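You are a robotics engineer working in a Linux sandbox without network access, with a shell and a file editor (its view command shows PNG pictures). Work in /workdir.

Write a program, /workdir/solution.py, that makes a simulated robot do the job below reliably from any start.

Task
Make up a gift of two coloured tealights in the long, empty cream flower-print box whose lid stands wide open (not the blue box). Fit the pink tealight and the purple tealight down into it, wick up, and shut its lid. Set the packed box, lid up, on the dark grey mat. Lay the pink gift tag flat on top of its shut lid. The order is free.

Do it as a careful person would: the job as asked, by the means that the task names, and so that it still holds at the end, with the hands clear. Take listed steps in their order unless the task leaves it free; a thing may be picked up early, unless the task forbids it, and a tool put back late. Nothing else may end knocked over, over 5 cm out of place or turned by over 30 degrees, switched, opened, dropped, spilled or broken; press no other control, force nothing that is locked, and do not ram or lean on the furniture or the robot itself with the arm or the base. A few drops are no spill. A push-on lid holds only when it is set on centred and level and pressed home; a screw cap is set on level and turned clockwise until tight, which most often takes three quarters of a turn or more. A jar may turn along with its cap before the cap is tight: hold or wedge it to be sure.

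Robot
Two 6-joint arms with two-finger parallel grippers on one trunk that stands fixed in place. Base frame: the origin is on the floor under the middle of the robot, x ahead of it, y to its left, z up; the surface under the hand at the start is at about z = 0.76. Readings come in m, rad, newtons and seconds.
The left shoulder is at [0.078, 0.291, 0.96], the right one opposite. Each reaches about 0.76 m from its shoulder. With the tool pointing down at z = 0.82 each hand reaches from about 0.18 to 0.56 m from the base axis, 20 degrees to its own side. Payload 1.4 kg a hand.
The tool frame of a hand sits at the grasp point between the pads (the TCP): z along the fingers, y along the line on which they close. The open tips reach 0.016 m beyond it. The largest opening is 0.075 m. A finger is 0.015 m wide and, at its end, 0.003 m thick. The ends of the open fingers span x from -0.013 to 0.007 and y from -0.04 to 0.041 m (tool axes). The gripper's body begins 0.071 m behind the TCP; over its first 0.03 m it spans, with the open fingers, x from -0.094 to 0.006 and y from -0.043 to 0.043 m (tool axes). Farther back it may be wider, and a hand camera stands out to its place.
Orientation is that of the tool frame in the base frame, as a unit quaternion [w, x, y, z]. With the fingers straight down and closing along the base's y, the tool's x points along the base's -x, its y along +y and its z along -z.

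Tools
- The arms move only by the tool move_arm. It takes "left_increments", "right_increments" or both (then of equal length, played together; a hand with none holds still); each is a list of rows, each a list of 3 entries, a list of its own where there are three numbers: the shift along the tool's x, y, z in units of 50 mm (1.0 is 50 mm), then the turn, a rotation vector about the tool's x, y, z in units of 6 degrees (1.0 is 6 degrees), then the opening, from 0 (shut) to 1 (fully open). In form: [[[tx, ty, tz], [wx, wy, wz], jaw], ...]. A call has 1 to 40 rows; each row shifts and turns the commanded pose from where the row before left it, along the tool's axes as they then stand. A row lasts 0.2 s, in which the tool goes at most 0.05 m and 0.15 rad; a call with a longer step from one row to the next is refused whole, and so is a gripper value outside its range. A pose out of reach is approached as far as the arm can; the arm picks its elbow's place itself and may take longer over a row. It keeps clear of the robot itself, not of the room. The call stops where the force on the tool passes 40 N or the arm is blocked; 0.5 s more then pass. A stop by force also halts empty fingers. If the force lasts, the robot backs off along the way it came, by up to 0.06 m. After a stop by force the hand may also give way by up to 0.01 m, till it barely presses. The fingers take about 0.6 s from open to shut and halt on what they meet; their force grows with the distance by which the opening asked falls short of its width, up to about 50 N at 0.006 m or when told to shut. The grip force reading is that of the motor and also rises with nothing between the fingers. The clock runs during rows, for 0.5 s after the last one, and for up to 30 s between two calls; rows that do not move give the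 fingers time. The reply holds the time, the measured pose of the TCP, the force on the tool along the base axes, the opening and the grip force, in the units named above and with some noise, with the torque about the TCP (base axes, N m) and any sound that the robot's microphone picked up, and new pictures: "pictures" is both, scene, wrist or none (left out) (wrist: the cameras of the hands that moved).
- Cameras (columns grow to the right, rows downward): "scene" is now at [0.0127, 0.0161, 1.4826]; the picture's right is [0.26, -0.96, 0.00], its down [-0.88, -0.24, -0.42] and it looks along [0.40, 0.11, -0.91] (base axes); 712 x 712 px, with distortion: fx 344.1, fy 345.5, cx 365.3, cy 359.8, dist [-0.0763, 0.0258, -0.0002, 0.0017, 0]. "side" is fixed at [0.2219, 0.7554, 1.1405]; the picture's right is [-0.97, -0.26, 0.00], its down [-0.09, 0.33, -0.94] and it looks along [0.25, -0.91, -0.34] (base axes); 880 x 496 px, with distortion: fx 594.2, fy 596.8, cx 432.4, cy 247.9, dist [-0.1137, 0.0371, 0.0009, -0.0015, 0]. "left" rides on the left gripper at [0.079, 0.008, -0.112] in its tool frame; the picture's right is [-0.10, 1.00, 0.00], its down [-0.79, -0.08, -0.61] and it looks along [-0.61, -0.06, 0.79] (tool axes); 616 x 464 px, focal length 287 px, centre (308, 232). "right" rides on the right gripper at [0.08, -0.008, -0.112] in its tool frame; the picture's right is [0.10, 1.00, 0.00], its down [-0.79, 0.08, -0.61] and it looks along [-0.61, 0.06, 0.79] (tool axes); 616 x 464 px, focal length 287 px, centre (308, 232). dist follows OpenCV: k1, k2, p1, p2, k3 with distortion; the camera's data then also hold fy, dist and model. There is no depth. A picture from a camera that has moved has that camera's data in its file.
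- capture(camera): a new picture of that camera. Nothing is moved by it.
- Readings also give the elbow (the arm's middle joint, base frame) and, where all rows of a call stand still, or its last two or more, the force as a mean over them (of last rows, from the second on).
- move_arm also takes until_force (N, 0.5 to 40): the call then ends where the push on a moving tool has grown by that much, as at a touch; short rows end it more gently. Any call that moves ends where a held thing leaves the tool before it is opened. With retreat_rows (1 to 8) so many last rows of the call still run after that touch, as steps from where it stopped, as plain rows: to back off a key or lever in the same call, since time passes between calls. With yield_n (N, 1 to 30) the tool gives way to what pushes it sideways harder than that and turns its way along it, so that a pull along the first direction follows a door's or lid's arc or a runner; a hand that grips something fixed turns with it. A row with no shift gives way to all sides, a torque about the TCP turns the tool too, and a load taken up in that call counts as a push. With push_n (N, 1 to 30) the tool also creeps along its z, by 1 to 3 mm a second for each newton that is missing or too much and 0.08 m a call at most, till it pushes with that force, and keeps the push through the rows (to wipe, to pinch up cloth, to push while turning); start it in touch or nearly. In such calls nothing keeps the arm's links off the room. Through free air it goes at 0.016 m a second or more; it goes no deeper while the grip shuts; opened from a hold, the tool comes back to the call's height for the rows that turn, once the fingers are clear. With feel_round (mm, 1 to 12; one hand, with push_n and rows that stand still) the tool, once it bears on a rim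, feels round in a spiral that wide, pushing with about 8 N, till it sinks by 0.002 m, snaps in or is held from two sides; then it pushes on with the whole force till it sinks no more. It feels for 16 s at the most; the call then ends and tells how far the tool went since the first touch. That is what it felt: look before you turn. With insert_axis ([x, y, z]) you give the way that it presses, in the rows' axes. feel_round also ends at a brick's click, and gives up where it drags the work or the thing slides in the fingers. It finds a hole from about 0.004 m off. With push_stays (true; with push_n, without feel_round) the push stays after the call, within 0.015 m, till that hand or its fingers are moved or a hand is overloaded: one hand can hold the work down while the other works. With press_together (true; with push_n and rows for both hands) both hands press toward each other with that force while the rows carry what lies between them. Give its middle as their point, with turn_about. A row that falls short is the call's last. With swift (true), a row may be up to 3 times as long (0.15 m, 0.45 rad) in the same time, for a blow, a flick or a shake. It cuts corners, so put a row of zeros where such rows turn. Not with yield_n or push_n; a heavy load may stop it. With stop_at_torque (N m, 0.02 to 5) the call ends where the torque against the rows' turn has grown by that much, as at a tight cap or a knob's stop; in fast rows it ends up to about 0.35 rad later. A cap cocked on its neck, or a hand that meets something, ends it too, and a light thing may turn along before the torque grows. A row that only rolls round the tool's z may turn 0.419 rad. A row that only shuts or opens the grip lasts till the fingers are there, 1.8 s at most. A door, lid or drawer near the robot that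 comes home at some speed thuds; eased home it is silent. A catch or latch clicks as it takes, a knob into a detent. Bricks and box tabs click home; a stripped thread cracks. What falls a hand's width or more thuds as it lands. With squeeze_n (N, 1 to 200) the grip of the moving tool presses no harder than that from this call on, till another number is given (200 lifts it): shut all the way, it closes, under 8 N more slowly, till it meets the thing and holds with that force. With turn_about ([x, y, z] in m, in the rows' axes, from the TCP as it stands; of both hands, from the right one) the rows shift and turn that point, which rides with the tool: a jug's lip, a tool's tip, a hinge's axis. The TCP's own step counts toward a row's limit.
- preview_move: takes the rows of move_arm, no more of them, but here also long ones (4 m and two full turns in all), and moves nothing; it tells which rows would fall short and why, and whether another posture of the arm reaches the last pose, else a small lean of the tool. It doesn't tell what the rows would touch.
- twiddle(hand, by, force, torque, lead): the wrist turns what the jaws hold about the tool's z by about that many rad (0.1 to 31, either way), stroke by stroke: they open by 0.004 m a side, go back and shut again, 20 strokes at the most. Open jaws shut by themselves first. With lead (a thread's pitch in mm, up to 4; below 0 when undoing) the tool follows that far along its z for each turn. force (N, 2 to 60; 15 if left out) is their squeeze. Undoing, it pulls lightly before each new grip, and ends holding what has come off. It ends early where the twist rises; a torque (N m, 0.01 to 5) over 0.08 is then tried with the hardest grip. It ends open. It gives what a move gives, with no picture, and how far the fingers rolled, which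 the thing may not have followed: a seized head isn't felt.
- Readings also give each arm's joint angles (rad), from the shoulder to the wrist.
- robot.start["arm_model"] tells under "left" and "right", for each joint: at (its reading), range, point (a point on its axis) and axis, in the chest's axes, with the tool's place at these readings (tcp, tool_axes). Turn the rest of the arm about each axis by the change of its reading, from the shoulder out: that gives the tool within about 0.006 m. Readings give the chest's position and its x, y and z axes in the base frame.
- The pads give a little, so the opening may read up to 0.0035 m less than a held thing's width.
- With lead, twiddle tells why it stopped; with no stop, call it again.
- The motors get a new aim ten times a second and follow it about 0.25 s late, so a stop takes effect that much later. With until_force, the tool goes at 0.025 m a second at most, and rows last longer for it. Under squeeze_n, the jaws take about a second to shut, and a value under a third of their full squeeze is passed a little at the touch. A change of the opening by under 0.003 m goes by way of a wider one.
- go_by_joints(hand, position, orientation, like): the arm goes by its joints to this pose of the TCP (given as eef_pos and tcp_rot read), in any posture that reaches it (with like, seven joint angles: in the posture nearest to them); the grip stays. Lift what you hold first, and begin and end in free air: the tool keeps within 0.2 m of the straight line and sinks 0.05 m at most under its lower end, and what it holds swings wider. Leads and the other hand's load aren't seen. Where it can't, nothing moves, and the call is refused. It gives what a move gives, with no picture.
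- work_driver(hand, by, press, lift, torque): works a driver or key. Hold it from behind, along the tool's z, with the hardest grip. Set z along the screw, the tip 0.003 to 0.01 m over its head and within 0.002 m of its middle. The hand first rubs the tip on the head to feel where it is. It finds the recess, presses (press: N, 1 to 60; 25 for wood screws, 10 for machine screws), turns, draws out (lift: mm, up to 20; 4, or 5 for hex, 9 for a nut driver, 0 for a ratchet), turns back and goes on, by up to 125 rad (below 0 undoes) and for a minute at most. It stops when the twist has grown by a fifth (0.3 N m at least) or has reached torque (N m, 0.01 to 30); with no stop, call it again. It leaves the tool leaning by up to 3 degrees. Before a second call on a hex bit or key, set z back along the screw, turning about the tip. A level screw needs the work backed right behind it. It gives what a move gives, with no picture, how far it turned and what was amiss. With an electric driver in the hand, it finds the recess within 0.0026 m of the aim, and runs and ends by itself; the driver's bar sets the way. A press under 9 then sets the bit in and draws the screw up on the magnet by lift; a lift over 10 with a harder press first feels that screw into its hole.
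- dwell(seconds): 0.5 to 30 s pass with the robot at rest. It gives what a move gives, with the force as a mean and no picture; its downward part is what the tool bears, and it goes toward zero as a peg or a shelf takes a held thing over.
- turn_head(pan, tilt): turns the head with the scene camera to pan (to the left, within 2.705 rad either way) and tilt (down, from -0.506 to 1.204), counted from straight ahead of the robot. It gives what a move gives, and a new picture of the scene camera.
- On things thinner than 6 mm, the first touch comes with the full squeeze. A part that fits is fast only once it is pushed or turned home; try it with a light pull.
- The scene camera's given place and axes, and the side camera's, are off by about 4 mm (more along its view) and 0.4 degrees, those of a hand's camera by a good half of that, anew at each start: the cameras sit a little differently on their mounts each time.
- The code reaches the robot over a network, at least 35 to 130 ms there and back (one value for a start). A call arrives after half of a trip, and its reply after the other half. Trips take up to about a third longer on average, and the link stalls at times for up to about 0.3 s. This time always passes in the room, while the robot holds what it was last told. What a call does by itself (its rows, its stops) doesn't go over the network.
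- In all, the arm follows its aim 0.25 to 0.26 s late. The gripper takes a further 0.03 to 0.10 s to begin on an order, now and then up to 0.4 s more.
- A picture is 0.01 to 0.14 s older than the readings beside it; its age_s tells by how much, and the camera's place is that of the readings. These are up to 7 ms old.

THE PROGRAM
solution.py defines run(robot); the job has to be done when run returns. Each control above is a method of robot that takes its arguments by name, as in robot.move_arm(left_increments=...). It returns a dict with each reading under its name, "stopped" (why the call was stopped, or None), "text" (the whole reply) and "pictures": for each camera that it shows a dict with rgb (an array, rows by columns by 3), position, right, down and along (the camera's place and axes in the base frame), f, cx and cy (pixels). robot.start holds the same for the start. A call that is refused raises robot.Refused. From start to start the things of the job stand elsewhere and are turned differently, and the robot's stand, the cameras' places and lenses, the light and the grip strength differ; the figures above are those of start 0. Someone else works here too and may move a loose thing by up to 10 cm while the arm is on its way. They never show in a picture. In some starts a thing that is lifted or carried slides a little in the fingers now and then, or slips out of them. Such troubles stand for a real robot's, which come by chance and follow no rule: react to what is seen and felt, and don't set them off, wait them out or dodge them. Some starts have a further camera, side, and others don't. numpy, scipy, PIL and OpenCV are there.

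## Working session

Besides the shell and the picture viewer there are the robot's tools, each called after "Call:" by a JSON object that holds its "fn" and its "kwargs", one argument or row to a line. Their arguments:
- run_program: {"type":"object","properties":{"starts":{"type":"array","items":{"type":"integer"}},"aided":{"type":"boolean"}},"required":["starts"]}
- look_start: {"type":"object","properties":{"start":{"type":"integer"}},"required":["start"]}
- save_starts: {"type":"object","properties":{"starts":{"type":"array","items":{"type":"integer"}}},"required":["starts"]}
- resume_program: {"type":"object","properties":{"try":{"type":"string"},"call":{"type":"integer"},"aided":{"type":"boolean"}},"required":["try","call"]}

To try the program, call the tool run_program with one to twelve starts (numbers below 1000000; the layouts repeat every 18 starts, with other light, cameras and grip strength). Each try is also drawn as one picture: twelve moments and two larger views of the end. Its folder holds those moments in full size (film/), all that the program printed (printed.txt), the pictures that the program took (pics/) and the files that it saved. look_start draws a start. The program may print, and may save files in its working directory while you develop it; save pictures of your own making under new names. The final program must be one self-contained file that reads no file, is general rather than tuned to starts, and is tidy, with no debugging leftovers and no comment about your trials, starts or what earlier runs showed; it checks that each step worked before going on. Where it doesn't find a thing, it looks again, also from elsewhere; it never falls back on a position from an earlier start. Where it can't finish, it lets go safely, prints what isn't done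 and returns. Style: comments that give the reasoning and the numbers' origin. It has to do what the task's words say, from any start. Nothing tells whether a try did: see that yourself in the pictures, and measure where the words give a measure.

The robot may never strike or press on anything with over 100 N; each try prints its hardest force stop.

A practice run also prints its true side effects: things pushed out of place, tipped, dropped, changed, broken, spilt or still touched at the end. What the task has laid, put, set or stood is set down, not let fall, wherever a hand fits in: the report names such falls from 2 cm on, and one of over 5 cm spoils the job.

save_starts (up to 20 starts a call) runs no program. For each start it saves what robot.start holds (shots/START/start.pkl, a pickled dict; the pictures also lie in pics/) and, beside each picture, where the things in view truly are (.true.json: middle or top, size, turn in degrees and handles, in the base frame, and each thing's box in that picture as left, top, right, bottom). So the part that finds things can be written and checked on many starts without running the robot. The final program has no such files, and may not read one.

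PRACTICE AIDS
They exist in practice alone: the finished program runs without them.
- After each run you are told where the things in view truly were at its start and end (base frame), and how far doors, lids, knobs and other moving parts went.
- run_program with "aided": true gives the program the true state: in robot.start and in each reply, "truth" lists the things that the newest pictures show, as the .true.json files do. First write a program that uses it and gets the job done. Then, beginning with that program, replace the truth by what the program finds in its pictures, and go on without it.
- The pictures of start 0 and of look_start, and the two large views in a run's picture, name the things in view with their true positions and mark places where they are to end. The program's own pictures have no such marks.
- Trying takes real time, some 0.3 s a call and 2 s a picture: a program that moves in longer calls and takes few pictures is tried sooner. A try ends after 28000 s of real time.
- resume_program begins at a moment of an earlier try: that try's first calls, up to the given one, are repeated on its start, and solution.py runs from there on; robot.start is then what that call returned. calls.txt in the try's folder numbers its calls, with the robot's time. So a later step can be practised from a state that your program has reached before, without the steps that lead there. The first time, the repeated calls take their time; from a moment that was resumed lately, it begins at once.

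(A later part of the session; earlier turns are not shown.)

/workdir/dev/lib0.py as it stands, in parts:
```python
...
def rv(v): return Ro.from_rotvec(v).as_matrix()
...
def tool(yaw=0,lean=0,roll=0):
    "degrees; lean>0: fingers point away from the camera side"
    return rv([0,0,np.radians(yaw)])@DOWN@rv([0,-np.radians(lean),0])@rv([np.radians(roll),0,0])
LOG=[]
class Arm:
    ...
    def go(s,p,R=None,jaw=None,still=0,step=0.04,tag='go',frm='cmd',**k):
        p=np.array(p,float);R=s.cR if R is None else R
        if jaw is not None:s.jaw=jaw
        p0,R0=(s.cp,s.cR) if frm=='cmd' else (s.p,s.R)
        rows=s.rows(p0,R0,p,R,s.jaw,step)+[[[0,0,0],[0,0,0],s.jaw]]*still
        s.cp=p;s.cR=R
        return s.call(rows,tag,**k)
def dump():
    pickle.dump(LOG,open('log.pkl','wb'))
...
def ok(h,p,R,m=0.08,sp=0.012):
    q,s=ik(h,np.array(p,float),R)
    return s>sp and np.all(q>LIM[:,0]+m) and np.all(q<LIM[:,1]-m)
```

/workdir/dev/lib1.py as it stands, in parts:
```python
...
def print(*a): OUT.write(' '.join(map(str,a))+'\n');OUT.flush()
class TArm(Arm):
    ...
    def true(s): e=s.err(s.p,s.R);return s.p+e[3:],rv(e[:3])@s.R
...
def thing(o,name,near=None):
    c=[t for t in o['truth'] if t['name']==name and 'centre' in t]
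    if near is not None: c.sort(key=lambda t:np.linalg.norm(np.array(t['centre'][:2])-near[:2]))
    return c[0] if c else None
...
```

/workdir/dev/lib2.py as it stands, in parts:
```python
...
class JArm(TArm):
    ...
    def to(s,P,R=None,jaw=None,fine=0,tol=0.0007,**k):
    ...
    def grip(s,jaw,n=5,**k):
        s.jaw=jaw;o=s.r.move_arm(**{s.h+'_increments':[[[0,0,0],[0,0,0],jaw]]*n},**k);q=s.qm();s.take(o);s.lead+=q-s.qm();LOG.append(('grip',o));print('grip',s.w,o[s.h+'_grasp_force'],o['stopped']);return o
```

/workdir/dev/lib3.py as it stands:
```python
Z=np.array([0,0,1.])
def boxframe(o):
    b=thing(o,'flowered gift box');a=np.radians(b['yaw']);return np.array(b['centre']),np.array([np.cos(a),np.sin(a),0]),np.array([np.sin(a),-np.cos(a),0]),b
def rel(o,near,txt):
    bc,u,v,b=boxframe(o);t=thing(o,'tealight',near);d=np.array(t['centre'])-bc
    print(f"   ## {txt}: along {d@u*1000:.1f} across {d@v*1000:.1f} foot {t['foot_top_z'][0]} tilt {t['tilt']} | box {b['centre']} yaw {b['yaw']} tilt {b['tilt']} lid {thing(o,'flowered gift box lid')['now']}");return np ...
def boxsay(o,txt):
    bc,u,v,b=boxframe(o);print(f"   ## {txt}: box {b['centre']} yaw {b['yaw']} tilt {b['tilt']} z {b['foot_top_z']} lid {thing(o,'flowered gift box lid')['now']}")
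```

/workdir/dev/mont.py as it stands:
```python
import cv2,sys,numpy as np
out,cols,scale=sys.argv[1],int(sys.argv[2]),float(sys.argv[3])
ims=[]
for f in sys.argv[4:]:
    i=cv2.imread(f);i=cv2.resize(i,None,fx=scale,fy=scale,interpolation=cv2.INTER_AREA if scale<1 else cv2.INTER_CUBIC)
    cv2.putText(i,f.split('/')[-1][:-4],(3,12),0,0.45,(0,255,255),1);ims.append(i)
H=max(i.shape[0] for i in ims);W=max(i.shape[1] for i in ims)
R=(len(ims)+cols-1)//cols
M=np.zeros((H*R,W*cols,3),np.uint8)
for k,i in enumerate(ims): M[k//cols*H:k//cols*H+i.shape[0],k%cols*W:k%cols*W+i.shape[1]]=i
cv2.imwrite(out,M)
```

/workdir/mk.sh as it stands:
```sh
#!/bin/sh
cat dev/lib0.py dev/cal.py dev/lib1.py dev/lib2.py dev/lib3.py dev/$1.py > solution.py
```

```bash
cd /workdir; grep -E "##|====|UNRE|hold" runs/011_start0/out.txt | cut -c1-130
```

```text
==== T 0 0
hold [-0.5629  1.7021 17.3128]
   ## dip: along 26.9 across -0.6 foot 0.789 tilt 13 | box [0.31, 0.183, 0.778] yaw 120.0 tilt 0 lid 128.7
   ## push: along 31.2 across 3.0 foot 0.784 tilt 13 | box [0.313, 0.185, 0.778] yaw 118.0 tilt 0 lid 135.0
   ## down: along 30.0 across 0.2 foot 0.769 tilt 8 | box [0.316, 0.187, 0.778] yaw 116.0 tilt 0 lid 135.0
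   ## UP: along 30.4 across -0.7 foot 0.77 tilt 0 | box [0.316, 0.187, 0.778] yaw 116.0 tilt 0 lid 135.0
   ## re-picked: along 29.5 across -1.2 foot 0.811 tilt 1 | box [0.316, 0.187, 0.778] yaw 116.0 tilt 0 lid 135.0
==== T 3 0
hold [ 2.4855  0.764  16.0462]
   ## dip: along 30.4 across 1.5 foot 0.782 tilt 14 | box [0.316, 0.187, 0.778] yaw 116.0 tilt 0 lid 135.0
   ## push: along 30.8 across 3.8 foot 0.783 tilt 14 | box [0.32, 0.189, 0.778] yaw 112.0 tilt 0 lid 135.0
   ## down: along 30.7 across -0.0 foot 0.769 tilt 8 | box [0.323, 0.191, 0.778] yaw 109.0 tilt 0 lid 135.0
   ## UP: along 30.7 across -0.0 foot 0.77 tilt 0 | box [0.323, 0.191, 0.778] yaw 109.0 tilt 0 lid 135.0
   ## re-picked: along 31.6 across 0.3 foot 0.81 tilt 1 | box [0.323, 0.191, 0.778] yaw 109.0 tilt 0 lid 135.0
==== T -3 0
hold [-0.9338  1.7268 14.9062]
   ## dip: along 30.4 across -5.4 foot 0.783 tilt 13 | box [0.322, 0.19, 0.781] yaw 109.0 tilt 7 lid 135.0
   ## push: along 28.8 across 2.5 foot 0.784 tilt 13 | box [0.324, 0.191, 0.778] yaw 109.0 tilt 0 lid 135.0
   ## down: along 29.4 across -0.4 foot 0.768 tilt 12 | box [0.326, 0.192, 0.778] yaw 107.0 tilt 0 lid 134.5
   ## UP: along 29.4 across -0.4 foot 0.77 tilt 0 | box [0.326, 0.192, 0.778] yaw 107.0 tilt 0 lid 134.6
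   ## re-picked: along 30.9 across -2.0 foot 0.807 tilt 0 | box [0.326, 0.192, 0.778] yaw 107.0 tilt 0 lid 134.6
==== T 0 2
hold [ 2.7701  1.5678 16.476 ]
   ## dip: along 30.3 across -3.3 foot 0.785 tilt 14 | box [0.326, 0.192, 0.778] yaw 107.0 tilt 0 lid 134.6
   ## push: along 30.3 across 2.9 foot 0.783 tilt 14 | box [0.327, 0.193, 0.778] yaw 105.0 tilt 0 lid 135.0
   ## down: along 29.8 across -0.3 foot 0.768 tilt 11 | box [0.33, 0.194, 0.778] yaw 103.0 tilt 0 lid 134.5
   ## UP: along 29.8 across -0.3 foot 0.77 tilt 0 | box [0.33, 0.194, 0.778] yaw 103.0 tilt 0 lid 135.0
   ## re-picked: along 33.0 across -0.6 foot 0.809 tilt 1 | box [0.33, 0.194, 0.778] yaw 103.0 tilt 0 lid 134.9
==== T 0 -2
hold [-1.0874  2.3792 15.9475]
   ## dip: along 29.5 across -3.4 foot 0.78 tilt 14 | box [0.328, 0.194, 0.782] yaw 103.0 tilt 10 lid 135.0
   ## push: along 28.2 across 1.4 foot 0.779 tilt 14 | box [0.331, 0.196, 0.778] yaw 101.0 tilt 0 lid 135.0
   ## down: along 29.6 across -0.9 foot 0.769 tilt 4 | box [0.333, 0.197, 0.779] yaw 100.0 tilt 2 lid 135.0
   ## UP: along 29.6 across -0.9 foot 0.77 tilt 0 | box [0.332, 0.196, 0.778] yaw 100.0 tilt 0 lid 135.0
   ## re-picked: along 31.2 across 1.4 foot 0.81 tilt 1 | box [0.332, 0.196, 0.778] yaw 100.0 tilt 0 lid 135.0
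==== R 0 0
hold [-2.6947  1.9904 15.644 ]
   ## down: along 24.3 across 0.7 foot 0.768 tilt 27 | box [0.331, 0.196, 0.778] yaw 101.0 tilt 0 lid 135.0
   ## UP: along 27.5 across 0.2 foot 0.77 tilt 0 | box [0.331, 0.196, 0.778] yaw 101.0 tilt 0 lid 133.8
   ## re-picked: along 28.8 across 3.6 foot 0.815 tilt 0 | box [0.331, 0.196, 0.778] yaw 101.0 tilt 0 lid 134.8
==== R 2 0
hold [-3.1732  2.1383 14.3837]
   ## down: along 25.3 across 0.8 foot 0.77 tilt 28 | box [0.331, 0.196, 0.778] yaw 101.0 tilt 0 lid 134.8
   ## UP: along 30.2 across 1.8 foot 0.77 tilt 0 | box [0.331, 0.196, 0.778] yaw 101.0 tilt 0 lid 135.0
   ## re-picked: along 32.2 across 1.6 foot 0.811 tilt 0 | box [0.331, 0.196, 0.778] yaw 100.0 tilt 0 lid 135.0
==== R -2 0
hold [-0.3004  1.9373 15.5084]
   ## down: along 24.7 across -1.3 foot 0.77 tilt 28 | box [0.329, 0.196, 0.782] yaw 101.0 tilt 10 lid 135.0
   ## UP: along 25.5 across -0.1 foot 0.77 tilt 0 | box [0.331, 0.196, 0.778] yaw 101.0 tilt 0 lid 133.4
   ## re-picked: along 24.7 across 3.8 foot 0.814 tilt 1 | box [0.331, 0.196, 0.778] yaw 101.0 tilt 0 lid 134.3
==== R 3.5 0
hold [-2.0186  0.6127 14.1451]
   ## down: along 27.5 across 0.2 foot 0.768 tilt 28 | box [0.331, 0.196, 0.778] yaw 101.0 tilt 0 lid 134.3
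   ## UP: along 32.6 across 0.2 foot 0.77 tilt 0 | box [0.331, 0.196, 0.778] yaw 101.0 tilt 0 lid 134.7
   ## re-picked: along 35.7 across -0.2 foot 0.809 tilt 0 | box [0.331, 0.196, 0.778] yaw 101.0 tilt 0 lid 135.0
==== R -3.5 0
hold [-1.2938  2.8498 16.2597]
   ## down: along 22.8 across -1.3 foot 0.77 tilt 28 | box [0.329, 0.196, 0.778] yaw 102.0 tilt 0 lid 134.4
   ## UP: along 25.5 across 0.3 foot 0.77 tilt 0 | box [0.329, 0.196, 0.778] yaw 102.0 tilt 0 lid 135.0
   ## re-picked: along 28.1 across -2.2 foot 0.811 tilt 0 | box [0.329, 0.196, 0.778] yaw 102.0 tilt 0 lid 135.0
==== R 5 0
hold [ 0.8086  1.6277 14.8151]
   ## down: along 25.3 across 1.3 foot 0.769 tilt 28 | box [0.33, 0.197, 0.778] yaw 102.0 tilt 0 lid 135.0
   ## UP: along 29.4 across 1.1 foot 0.77 tilt 0 | box [0.33, 0.197, 0.778] yaw 102.0 tilt 0 lid 135.0
   ## re-picked: along 33.2 across 2.4 foot 0.811 tilt 0 | box [0.331, 0.197, 0.778] yaw 101.0 tilt 0 lid 135.0
```

```bash
cd /workdir; cat > dev/layouts.py <<'EOF'
import json,glob,pickle,numpy as np
LAY={}
for s in range(18):
    T={}
    for f in sorted(glob.glob(f'/workdir/shots/{s}/pics/*.true.json')):
        for t in json.load(open(f))['things']:
            if 'centre' in t: T[(t['name'],tuple(t['centre']))]=t
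    LAY[s]=list(T.values())
if __name__=='__main__':
  for s,T in LAY.items():
    g=lambda n:[t for t in T if t['name']==n]
    f=lambda t:f"({t['centre'][0]:.3f},{t['centre'][1]:.3f})"+(f"{t['yaw']:.0f}" if t['name']!='tealight' else '')
    print(s,'box',*map(f,g('flowered gift box')),'mat',*map(f,g('piercing mat')),'tl',*map(f,g('tealight')),'tag',*[f(t) for t in g('chipboard tag') if t['centre'][1]<0.15])
EOF
python3 dev/layouts.py
cat > dev/e11.py <<'EOF'
def insert(A,o,along,PL,roll):
    P,RR=A.true();t=np.array(thing(o,'tealight',P)['centre']);hold=RR.T@(t-P)
    bc,u,v,b=boxframe(o);R0=tool(b['yaw']-90,PL);D=rv(v*np.radians(roll))
    def pose(h):
        e=bc+u*along+v*0.001;e[2]=0.788-h/1000
        return e-(D@(-np.sign(roll)*u*0.018-Z*0.0075))-D@R0@hold,D@R0
    A.to(*pose(-45),step=0.03);A.to(*pose(-8),step=0.008,fine=1,tol=0.0015)
    o=A.to(*pose(15),step=0.003,pictures='wrist');rel(o,A.P,'down')
    A.grip(0.62,3);o=A.to(A.P-A.RR[:,2]*0.06,step=0.01,pictures='wrist');rel(o,A.P,'UP');return o
def run(robot):
    L=JArm(robot,'left',0);L.jaw=0;R=JArm(robot,'right',0)
    o=L.to([0.30,0.22,0.86],tool(30,18),pictures='wrist');o=insert(L,o,0.022,18,28)
    L.to([0.25,0.42,0.92],tool(0,10))
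    c=np.array([0.5,-0.063,0.772]);Rp=tool(25,22);g=c-Rp@[0,0,0.016]
    R.to(g+Z*0.07,Rp,jaw=0.75);R.to(g,step=0.006);R.grip(0,6,squeeze_n=12);R.to(g+Z*0.07,step=0.02)
    o=R.to([0.30,0.12,0.86],tool(30,22),pictures='both');o=insert(R,o,-0.022,22,-28)
    R.to([0.3,-0.2,0.92],tool(20,10))
    dump()
EOF
./mk.sh e11
```

```text
0 box (0.485,0.055)99 mat (0.312,0.180)152 tl (0.500,-0.063) (0.516,0.274) tag (0.333,-0.180)6
1 box (0.508,0.047)79 mat (0.303,0.227)169 tl (0.505,-0.080) (0.565,0.287) tag (0.313,-0.185)-28
2 box (0.535,0.055)99 mat (0.269,0.147)21 tl (0.531,-0.074) (0.477,0.305) tag (0.258,-0.053)-119
3 box (0.485,0.055)99 mat (0.235,0.105)108 tl (0.491,-0.064) (0.519,0.277) tag (0.298,-0.228)66
4 box (0.485,0.055)99 mat (0.310,0.044)80 tl (0.469,-0.071) (0.549,0.249) tag (0.246,-0.110)150
5 box (0.535,0.055)99 mat (0.288,0.065)17 tl (0.505,-0.063) (0.564,0.304) tag (0.259,-0.065)104
6 box (0.535,0.005)99 mat (0.290,0.095)-162 tl (0.536,-0.114) (0.485,0.218) tag (0.308,-0.238)10
7 box (0.485,0.055)99 mat (0.299,0.052)-155 tl (0.505,-0.065) (0.500,0.253) tag (0.249,-0.162)99
8 box (0.375,0.311)144 mat (0.201,0.124)61 tl (0.449,0.194) (0.249,0.530) tag (0.302,-0.046)-17
9 box (0.558,-0.012)90 mat (0.383,-0.039)-86 tl (0.551,-0.133) (0.496,0.157) tag (0.422,-0.205)17
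10 box (0.535,0.055)99 mat (0.312,0.040)92 tl (0.505,-0.080) (0.628,0.331) tag (0.413,-0.183)-10
11 box (0.485,0.055)99 mat (0.279,0.166)-132 tl (0.515,-0.069) (0.415,0.280) tag (0.281,0.011)-32
12 box (0.535,0.005)99 mat (0.342,0.154)158 tl (0.511,-0.118) (0.616,0.258) tag (0.312,-0.112)-147
13 box (0.585,-0.045)99 mat (0.318,0.025)-164 tl (0.559,-0.169) (0.488,0.176) tag (0.286,-0.159)110
14 box (0.535,0.055)99 mat (0.342,0.151)121 tl (0.529,-0.073) (0.453,0.317) tag (0.411,-0.086)82
15 box (0.509,0.052)77 mat (0.297,0.127)-75 tl (0.537,-0.075) (0.644,0.338) tag (0.243,-0.029)-109
16 box (0.460,0.000)98 mat (0.245,0.147)-178 tl (0.483,-0.127) (0.410,0.292) tag (0.238,-0.247)-113
17 box (0.535,-0.045)99 mat (0.327,-0.085)-14 tl (0.497,-0.159) (0.582,0.187) tag (0.356,-0.209)38
```

Call:
{"fn": "resume_program", "kwargs": {
  "try": "runs/009_start0",
  "call": 13,
  "aided": true
}}

```text
start 0: the program ran to its end; ended at 69 s after 20 calls; force stops 0; side effects: none; picture: runs/012_start0/film.png
truly, at the start (base frame, m): tealight middle [0.5, -0.063, 0.772], turned -110.0 degrees; flowered gift box top [0.485, 0.055, 0.766], turned 99.0 degrees; tealight middle [0.516, 0.274, 0.767], turned -159.0 degrees; flowered gift box lid middle [0.455, 0.05, 0.805], turned to 120.2 degrees (shut 0.0, open 135.0); flowered gift box middle [0.485, 0.055, 0.774], turned 99.0 degrees; piercing mat top [0.312, 0.18, 0.769], turned 148.0 degrees; chipboard tag middle [0.333, -0.18, 0.761], turned 6.0 degrees; piercing mat middle [0.312, 0.18, 0.764], turned 152.0 degrees; peach paper sheet middle [0.495, -0.4, 0.76], its own corners [[0.417, -0.298, 0.761], [0.425, -0.508, 0.76], [0.573, -0.502, 0.76], [0.565, -0.293, 0.76]], 100% lying open; powdered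 tag middle [0.455, -0.625, 0.761], turned -85.0 degrees; ribbon middle [0.55, 0.137, 0.771], its own corners [[0.52, 0.152, 0.776], [0.52, 0.152, 0.767], [0.531, 0.107, 0.767], [0.53, 0.107, 0.776]], 13% lying open; peach ribbon spool middle [0.552, 0.137, 0.771], turned -90.0 degrees; chipboard tag middle [0.465, 0.4, 0.761], turned -82.0 degrees; grid pad middle [0.57, 0.002, 0.762], turned -90.0 degrees; paper piercer middle [0.582, 0.034, 0.77], turned -64.0 degrees; rubber stamp middle [0.63, -0.44, 0.773], turned -80.0 degrees
truly, at the end (base frame, m): tealight middle [0.322, 0.134, 0.777], turned -110.0 degrees; flowered gift box top [0.301, 0.178, 0.77], turned 115.0 degrees; tealight middle [0.285, 0.209, 0.777], turned -132.0 degrees; flowered gift box lid middle [0.269, 0.163, 0.805], turned to 135.0 degrees (shut 0.0, open 135.0); flowered gift box middle [0.301, 0.178, 0.778], turned 115.0 degrees; piercing mat top [0.312, 0.18, 0.769], turned 148.0 degrees; chipboard tag middle [0.333, -0.18, 0.761], turned 6.0 degrees; chipboard tag middle [0.465, 0.4, 0.761], turned -82.0 degrees; bone folder middle [0.529, -0.107, 0.768], turned -148.0 degrees; piercing mat middle [0.312, 0.18, 0.764], turned 152.0 degrees; ball stylus middle [0.559, -0.132, 0.77], turned -164.0 degrees; peach paper sheet middle [0.495, -0.4, 0.76], its own corners [[0.417, -0.298, 0.761], [0.425, -0.508, 0.76], [0.573, -0.502, 0.76], [0.565, -0.293, 0.76]], 100% lying open; chipboard tag middle [0.54, 0.41, 0.761], turned -96.0 degrees; score board middle [0.5, 0.604, 0.767], turned -90.0 degrees; tape runner middle [0.635, -0.178, 0.773], turned 6.0 degrees; grid pad middle [0.57, 0.002, 0.762], turned -90.0 degrees
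truly, parts that move: flowered gift box lid turns from 0 (shut) to 135 (open) degrees: 120.2 at the start, 120.2 to 135 on the way, 135 at the end
```

```bash
cd /workdir; d=$(ls -d runs/* | tail -1); echo $d; grep -E "##|====|UNRE|hold" $d/out.txt | cut -c1-130; tail -1 $d/calls.txt
```

```text
runs/012_start0
   ## down: along 30.4 across 0.8 foot 0.775 tilt 26 | box [0.311, 0.183, 0.778] yaw 119.0 tilt 0 lid 135.0
   ## UP: along 35.4 across 0.2 foot 0.77 tilt 0 | box [0.311, 0.183, 0.778] yaw 119.0 tilt 0 lid 135.0
UNREACH (array([1.2203, 1.3219, 0.2402, 1.5079, 2.173 , 0.6451]), np.float64(-0.02321591060509809))
UNREACH (array([1.2212, 1.3894, 0.2402, 1.4405, 2.173 , 0.6462]), np.float64(-0.015592759039256276))
UNREACH (array([1.2218, 1.4323, 0.2402, 1.3977, 2.173 , 0.6469]), np.float64(-0.012105283845214254))
   ## down: along -44.4 across -0.4 foot 0.767 tilt 28 | box [0.306, 0.179, 0.778] yaw 113.0 tilt 0 lid 135.0
UNREACH (array([1.2841, 1.3427, 0.2402, 1.5308, 2.1722, 0.7221]), np.float64(-0.024938841348970064))
   ## UP: along -48.8 across 0.4 foot 0.77 tilt 0 | box [0.301, 0.178, 0.778] yaw 115.0 tilt 0 lid 135.0
33 68.6 s move_arm
```

```bash
cd /workdir; cat > dev/e12.py <<'EOF'
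def run(robot):
    L=JArm(robot,'left',0)
    o=L.to([0.3,0.25,0.88],tool(-65,5),jaw=1,pictures='both');bc,u,v,b=boxframe(o)
    Rt=tool(b['yaw']-180,5);print(Rt[:,1]@v)
    fing=np.array([0,-np.sign(Rt[:,1]@v)*0.0375,0.016])
    H=bc-v*0.02;H[2]=0.789
    def at(a,h): return H+v*a/1000+Z*h/1000-Rt@fing
    L.to(at(-40,60),Rt);o=L.to(at(-40,14),step=0.01,pictures='wrist');boxsay(o,'behind')
    o=L.to(at(-29,14),step=0.005,pictures='wrist');boxsay(o,'touch')
    for a,h in ((-14,23),(0,26),(13,23),(22,15),(26,8),(27,3),(27,0),(27,-3),(27,-6),(27,-10),(27,5),(27,50)):
        o=L.to(at(a,h),step=0.004,pictures='wrist');boxsay(o,f'{a},{h}');print([k for k in o if 'sound' in k or 'hear' in k],[l for l in o['text'].split('\n') if 'click' in l or 'thud' in l])
    dump()
EOF
./mk.sh e12
```

```text
(no output)
```

Call:
{"fn": "resume_program", "kwargs": {
  "try": "runs/012_start0",
  "call": 33,
  "aided": true
}}

```text
start 0: the program ran to its end; ended at 92 s after 16 calls; force stops 0; side effects: none; picture: runs/013_start0/film.png
truly, at the start (base frame, m): tealight middle [0.5, -0.063, 0.772], turned -110.0 degrees; flowered gift box top [0.485, 0.055, 0.766], turned 99.0 degrees; tealight middle [0.516, 0.274, 0.767], turned -159.0 degrees; flowered gift box lid middle [0.455, 0.05, 0.805], turned to 120.2 degrees (shut 0.0, open 135.0); flowered gift box middle [0.485, 0.055, 0.774], turned 99.0 degrees; piercing mat top [0.312, 0.18, 0.769], turned 148.0 degrees; chipboard tag middle [0.333, -0.18, 0.761], turned 6.0 degrees; piercing mat middle [0.312, 0.18, 0.764], turned 152.0 degrees; peach paper sheet middle [0.495, -0.4, 0.76], its own corners [[0.417, -0.298, 0.761], [0.425, -0.508, 0.76], [0.573, -0.502, 0.76], [0.565, -0.293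, 0.76]], 100% lying open; powdered tag middle [0.455, -0.625, 0.761], turned -85.0 degrees; ribbon middle [0.55, 0.137, 0.771], its own corners [[0.52, 0.152, 0.776], [0.52, 0.152, 0.767], [0.531, 0.107, 0.767], [0.53, 0.107, 0.776]], 13% lying open; peach ribbon spool middle [0.552, 0.137, 0.771], turned -90.0 degrees; chipboard tag middle [0.465, 0.4, 0.761], turned -82.0 degrees; grid pad middle [0.57, 0.002, 0.762], turned -90.0 degrees; paper piercer middle [0.582, 0.034, 0.77], turned -64.0 degrees; rubber stamp middle [0.63, -0.44, 0.773], turned -80.0 degrees
truly, at the end (base frame, m): tealight middle [0.322, 0.134, 0.777], turned -110.0 degrees; flowered gift box top [0.301, 0.177, 0.77], turned 115.0 degrees; tealight middle [0.285, 0.208, 0.777], turned -132.0 degrees; flowered gift box lid middle [0.303, 0.178, 0.788], turned to -0.0 degrees (shut 0.0, open 135.0); flowered gift box middle [0.301, 0.177, 0.778], turned 115.0 degrees; piercing mat top [0.312, 0.18, 0.769], turned 148.0 degrees; chipboard tag middle [0.333, -0.18, 0.761], turned 6.0 degrees; piercing mat middle [0.312, 0.18, 0.764], turned 152.0 degrees; ribbon middle [0.55, 0.137, 0.771], its own corners [[0.52, 0.152, 0.776], [0.52, 0.152, 0.767], [0.531, 0.107, 0.767], [0.53, 0.107, 0.776]], 13% lying open; peach ribbon spool middle [0.552, 0.137, 0.771], turned -90.0 degrees; chipboard tag middle [0.465, 0.4, 0.761], turned -82.0 degrees; bone folder middle [0.529, -0.107, 0.768], turned -148.0 degrees; chipboard tag middle [0.54, 0.41, 0.761], turned -96.0 degrees; ball stylus middle [0.559, -0.132, 0.77], turned -164.0 degrees; paper piercer middle [0.582, 0.034, 0.77], turned -64.0 degrees; grid pad middle [0.57, 0.002, 0.762], turned -90.0 degrees
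truly, parts that move: flowered gift box lid turns from 0 (shut) to 135 (open) degrees: 120.2 at the start, -0 to 135 on the way, -0 at the end
```

```bash
cd /workdir; d=$(ls -d runs/* | tail -1); echo $d; sed 's/want=.*f=/f=/' $d/out.txt | grep -v '^\[\] \[\]' | cut -c1-130; tail -1 $d/calls.txt; ls $d/pics/*left.png | xargs -n1 basename | tr '\n' ' '
```

```text
runs/013_start0
line     t=71.2 l err=[-0.8 -3.8 -0.5] dR=[-0.6  0.3 -0.1] f=[-3.9  2.9 -1.1] w=0.0752 
1.0000000000000004
line     t=72.5 l err=[ 0.5 -1.8 -0.1] dR=[-0.   0.3 -0.3] f=[-2.9  3.2 -1.3] w=0.0752 
line     t=74.2 l err=[ 0.4 -2.5 -0. ] dR=[0.  0.2 0.1] f=[0.9 0.6 1.7] w=0.0752 
   ## behind: box [0.301, 0.178, 0.778] yaw 115.0 tilt 0 z [0.769, 0.788] lid 135.0
line     t=75.4 l err=[ 0.  -2.2  0.1] dR=[0.2 0.4 0.1] f=[-5.5  1.7 -0.1] w=0.0752 
   ## touch: box [0.301, 0.178, 0.778] yaw 115.0 tilt 0 z [0.769, 0.788] lid 135.0
line     t=77.2 l err=[ 3.2 -0.6  3.1] dR=[ 0.2 -0.1  0.2] f=[ 0.5 -1.2 -0.8] w=0.0752 
   ## -14,23: box [0.301, 0.178, 0.778] yaw 115.0 tilt 0 z [0.769, 0.788] lid 106.2
line     t=78.6 l err=[ 0.8 -1.7  0.5] dR=[-0.   0.2 -0. ] f=[-3.2  0.4  0.3] w=0.0752 
   ## 0,26: box [0.301, 0.178, 0.778] yaw 115.0 tilt 0 z [0.769, 0.788] lid 88.1
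line     t=80.1 l err=[ 2.6 -2.5  0.8] dR=[-0.2 -0.  -0.4] f=[-5.2  1.7  0.3] w=0.0752 
   ## 13,23: box [0.301, 0.178, 0.778] yaw 115.0 tilt 0 z [0.769, 0.788] lid 55.9
line     t=81.5 l err=[-0.1  0.3 -1.2] dR=[0.  0.2 0.1] f=[-1.9  0.8  0.8] w=0.0752 
   ## 22,15: box [0.301, 0.178, 0.778] yaw 115.0 tilt 0 z [0.769, 0.788] lid 29.7
line     t=82.6 l err=[-0.1 -0.7 -0.5] dR=[-0.1  0.   0.1] f=[-0.7 -1.   2.2] w=0.0752 
   ## 26,8: box [0.301, 0.178, 0.778] yaw 115.0 tilt 0 z [0.769, 0.788] lid 14.1
line     t=83.7 l err=[ 0.8  0.4 -0.2] dR=[-0.  -0.   0.1] f=[-0.9 -0.3  1.5] w=0.0752 
   ## 27,3: box [0.301, 0.178, 0.778] yaw 115.0 tilt 0 z [0.769, 0.788] lid 0.1
['heard'] ['heard: click']
line     t=84.5 l err=[ 0.5 -0.   0.4] dR=[-0.1  0.1 -0.2] f=[-0.3 -0.2  3. ] w=0.0752 
   ## 27,0: box [0.301, 0.178, 0.778] yaw 115.0 tilt 0 z [0.769, 0.788] lid -0.0
line     t=85.4 l err=[ 0.1 -0.4  2.9] dR=[ 0.1  0.  -0. ] f=[ 0.5 -0.4  6.2] w=0.0752 
   ## 27,-3: box [0.301, 0.178, 0.778] yaw 115.0 tilt 0 z [0.769, 0.787] lid -0.0
line     t=86.4 l err=[0.3 0.4 5.3] dR=[0.1 0.  0.1] f=[-1.5  0.1 10.4] w=0.0752 
   ## 27,-6: box [0.301, 0.178, 0.778] yaw 115.0 tilt 0 z [0.768, 0.787] lid -0.0
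line     t=87.7 l err=[-0.1 -0.4  8.2] dR=[ 0.1  0.2 -0. ] f=[ 0.   0.6 16.5] w=0.0752 
   ## 27,-10: box [0.301, 0.178, 0.778] yaw 115.0 tilt 0 z [0.768, 0.787] lid -0.0
line     t=88.7 l err=[ 0.6 -0.6 -4.8] dR=[-0.1  0.  -0. ] f=[ 0.9 -0.3  4.1] w=0.0752 
   ## 27,5: box [0.301, 0.178, 0.778] yaw 115.0 tilt 0 z [0.768, 0.787] lid -0.0
line     t=92.0 l err=[ 0.5 -0.6 -7.9] dR=[-0.6 -1.1 -0.1] f=[ 2.4 -0.7 -2. ] w=0.0752 
   ## 27,50: box [0.301, 0.177, 0.778] yaw 115.0 tilt 0 z [0.769, 0.788] lid -0.0
49 92.0 s move_arm
048_left.png 050_left.png 051_left.png 052_left.png 054_left.png 055_left.png 056_left.png 057_left.png 059_left.png 060_left.png 061_left.png 062_left.png 063_left.png 065_left.png 066_left.png 
```

```bash
cd /workdir; d=runs/013_start0/pics; python3 dev/mont.py v/a.png 2 0.9 $d/048_left.png $d/051_left.png $d/055_left.png $d/066_left.png
```

```text
(no output)
```

View /workdir/v/a.png

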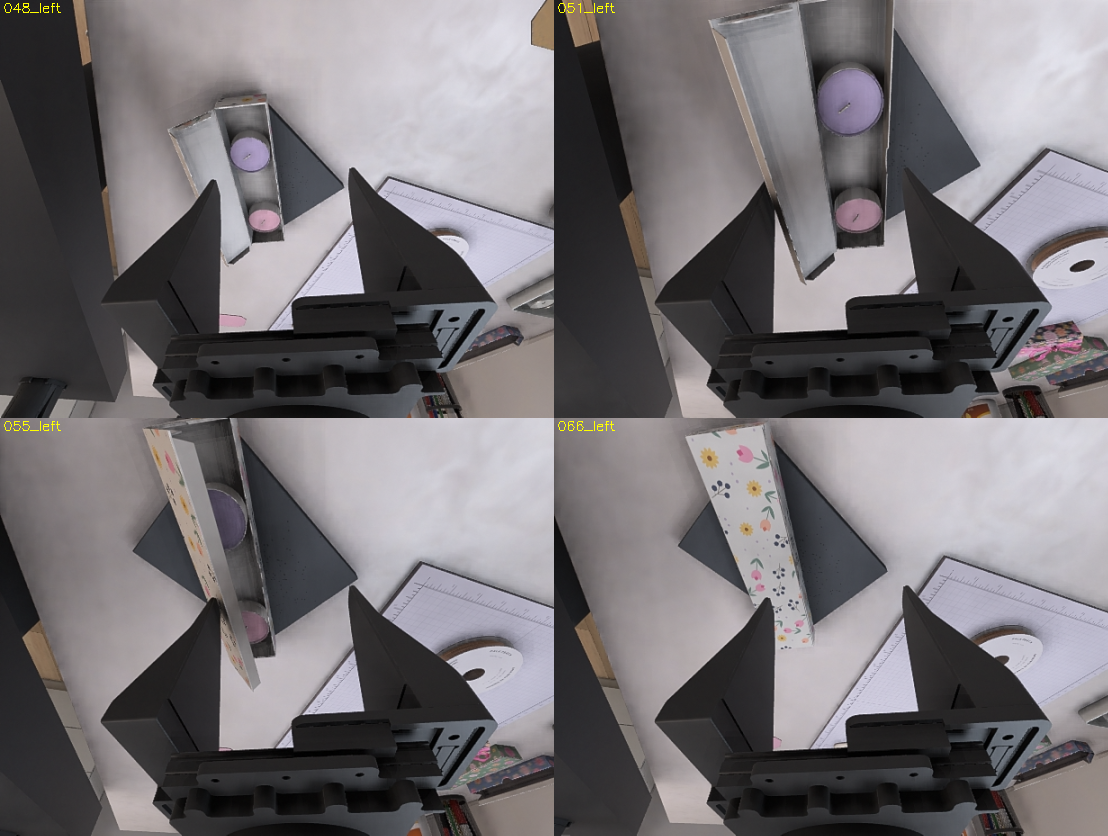

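```bash
cd /workdir; cat > dev/e13.py <<'EOF'
def run(robot):
    L=JArm(robot,'left',13);R=JArm(robot,'right',13)
    L.to([0.25,0.47,0.96],tool(0,0))
    o=R.to([0.5,-0.12,0.87],tool(9,20),pictures='both')
    for lean,fw,dest in ((27,0.004,(0.55,-0.045)),(35,0.006,(0.52,-0.045)),(20,0.004,(0.49,-0.045)),(0,-0.002,(0.318,0.025))):
        bc,u,v,b=boxframe(o);print('==== lean',lean)
        if b['tilt']>5:break
        Rp=tool(b['yaw']-90,lean);tip=bc-u*0.0805+v*fw;tip[2]=0.773;g=tip-Rp@[0.001,0,0.016]
        R.to(g+Z*0.07-v*0.0,Rp,jaw=0.3,pictures='wrist');o=R.to(g+Z*0.025,step=0.015,pictures='wrist');boxsay(o,'above');o=R.to(g,step=0.006,pictures='wrist');boxsay(o,'down')
        o=R.grip(0,6,squeeze_n=20,pictures='wrist');boxsay(o,'pinched')
        o=R.to(g+Z*0.02,step=0.008,pictures='wrist');boxsay(o,'lifted')
        g2=g+np.r_[dest-bc[:2],0.004 if lean==0 else 0]
        o=R.to(g2+Z*0.02,step=0.02);o=R.to(g2-Z*0.001,step=0.005,pictures='wrist');boxsay(o,'set')
        o=R.grip(0.25,4,pictures='wrist');boxsay(o,'open')
        o=R.to(g2+Z*0.07,step=0.01,pictures='both');boxsay(o,'up')
    dump()
EOF
./mk.sh e13
```

```text
(no output)
```

Call:
{"fn": "run_program", "kwargs": {
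  "starts": [13],
  "aided": true
}}

```text
start 13: the program ran to its end; ended at 34 s after 20 calls; force stops 0; side effects: none; picture: runs/014_start13/film.png
truly, at the start (base frame, m): tealight middle [0.559, -0.169, 0.772], turned -171.0 degrees; flowered gift box top [0.585, -0.045, 0.766], turned 99.0 degrees; tealight middle [0.488, 0.176, 0.767], turned -36.0 degrees; flowered gift box lid middle [0.555, -0.05, 0.805], turned to 120.2 degrees (shut 0.0, open 135.0); flowered gift box middle [0.585, -0.045, 0.774], turned 99.0 degrees; piercing mat top [0.318, 0.025, 0.769], turned -168.0 degrees; chipboard tag middle [0.286, -0.159, 0.761], turned 110.0 degrees; piercing mat middle [0.318, 0.025, 0.764], turned -164.0 degrees; bone folder middle [0.629, -0.207, 0.768], turned -148.0 degrees; chipboard tag middle [0.565, 0.3, 0.761], turned -82.0 degrees; ball stylus middle [0.659, -0.232, 0.77], turned -164.0 degrees; ribbon middle [0.65, 0.037, 0.771], its own corners [[0.62, 0.052, 0.776], [0.62, 0.052, 0.767], [0.631, 0.007, 0.767], [0.63, 0.007, 0.776]], 13% lying open; peach ribbon spool middle [0.652, 0.037, 0.771], turned -90.0 degrees; grid pad middle [0.67, -0.098, 0.762], turned -90.0 degrees; paper piercer middle [0.682, -0.066, 0.77], turned -64.0 degrees; chipboard tag middle [0.64, 0.31, 0.761], turned -96.0 degrees
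truly, at the end (base frame, m): tealight middle [0.559, -0.169, 0.772], turned -171.0 degrees; flowered gift box top [0.522, -0.047, 0.767], turned 99.0 degrees; tealight middle [0.488, 0.176, 0.767], turned -36.0 degrees; flowered gift box lid middle [0.478, -0.054, 0.79], turned to 132.2 degrees (shut 0.0, open 135.0); flowered gift box middle [0.519, -0.048, 0.775], turned 99.0 degrees; piercing mat top [0.318, 0.025, 0.769], turned -168.0 degrees; chipboard tag middle [0.286, -0.159, 0.761], turned 110.0 degrees; bone folder middle [0.629, -0.207, 0.768], turned -148.0 degrees; grid pad middle [0.67, -0.098, 0.762], turned -90.0 degrees; paper piercer middle [0.682, -0.066, 0.77], turned -64.0 degrees; ball stylus middle [0.659, -0.232, 0.77], turned -164.0 degrees; ribbon middle [0.65, 0.037, 0.771], its own corners [[0.62, 0.052, 0.776], [0.62, 0.052, 0.767], [0.631, 0.007, 0.767], [0.63, 0.007, 0.776]], 13% lying open; peach ribbon spool middle [0.652, 0.037, 0.771], turned -90.0 degrees; finished gift middle [0.746, -0.142, 0.782], turned -132.0 degrees; tape runner middle [0.735, -0.278, 0.773], turned 6.0 degrees; piercing mat middle [0.318, 0.025, 0.764], turned -164.0 degrees
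truly, parts that move: flowered gift box lid turns from 0 (shut) to 135 (open) degrees: 120.2 at the start, 120.2 to 132.2 on the way, 132.2 at the end; green gift box lid turns from 0 (shut) to 135 (open) degrees: -0 at the start, -0 to -0 on the way, -0 at the end
```

```bash
cd /workdir; d=$(ls -d runs/* | tail -1); echo $d; grep -E "##|====|UNRE|grip|STOP" $d/out.txt | cut -c1-130; tail -1 $d/calls.txt
```

```text
runs/014_start13
==== lean 27
   ## above: box [0.585, -0.045, 0.774] yaw 99.0 tilt 0 z [0.765, 0.784] lid 120.2
   ## down: box [0.585, -0.045, 0.774] yaw 99.0 tilt 0 z [0.765, 0.784] lid 120.2
grip 0.0004 28.6 None
   ## pinched: box [0.585, -0.047, 0.774] yaw 99.0 tilt 0 z [0.765, 0.784] lid 120.6
   ## lifted: box [0.585, -0.047, 0.79] yaw 99.0 tilt 1 z [0.78, 0.801] lid 120.6
   ## set: box [0.553, -0.047, 0.78] yaw 99.0 tilt 1 z [0.77, 0.79] lid 120.7
grip 0.0184 0.1 None
   ## open: box [0.553, -0.047, 0.774] yaw 99.0 tilt 0 z [0.765, 0.784] lid 122.7
   ## up: box [0.553, -0.047, 0.774] yaw 99.0 tilt 0 z [0.765, 0.784] lid 122.7
==== lean 35
   ## above: box [0.553, -0.047, 0.774] yaw 99.0 tilt 0 z [0.765, 0.784] lid 122.7
   ## down: box [0.553, -0.047, 0.774] yaw 99.0 tilt 0 z [0.765, 0.784] lid 125.4
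grip 0.0004 36.0 None
   ## pinched: box [0.553, -0.05, 0.774] yaw 99.0 tilt 0 z [0.765, 0.784] lid 128.6
   ## lifted: box [0.554, -0.05, 0.795] yaw 99.0 tilt 1 z [0.785, 0.805] lid 128.6
   ## set: box [0.523, -0.047, 0.779] yaw 99.0 tilt 1 z [0.769, 0.789] lid 128.6
grip 0.0182 0.0 None
   ## open: box [0.519, -0.048, 0.775] yaw 99.0 tilt 20 z [0.76, 0.791] lid 132.2
   ## up: box [0.519, -0.048, 0.775] yaw 99.0 tilt 20 z [0.76, 0.791] lid 132.2
==== lean 20
20 33.6 s move_arm
```

```bash
cd /workdir; cat > dev/e14.py <<'EOF'
def run(robot):
    L=Arm(robot,'left');R=Arm(robot,'right')
    L.go([0.22,0.5,0.96],tool(20,0));R.go([0.22,-0.5,0.96],tool(-20,0))
    o=robot.turn_head(pan=0,tilt=1.05);LOG.append(('scene',o))
    T=o['truth'];m=thing(o,'piercing mat');b=thing(o,'flowered gift box')
    if m and b:
        m=np.array(m['centre']);b=np.array(b['centre'])
        for A,s in ((L,1),(R,-1)):
            for c,yaw,lean,dist in ((m,-40*s,-15,0.1),(b,-25*s,15,0.09)):
                Rt=tool(yaw,lean);p=c+[0,0,0.13]-rv([0,0,np.radians(yaw)])@[0.06,0,0]
                if ok(A.h,p,Rt) and p[0]>0.24: A.go(p,Rt,pictures='wrist')
            A.go([0.22,0.5*s,0.96],tool(20*s,0))
    dump()
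EOF
./mk.sh e14
```

```text
(no output)
```

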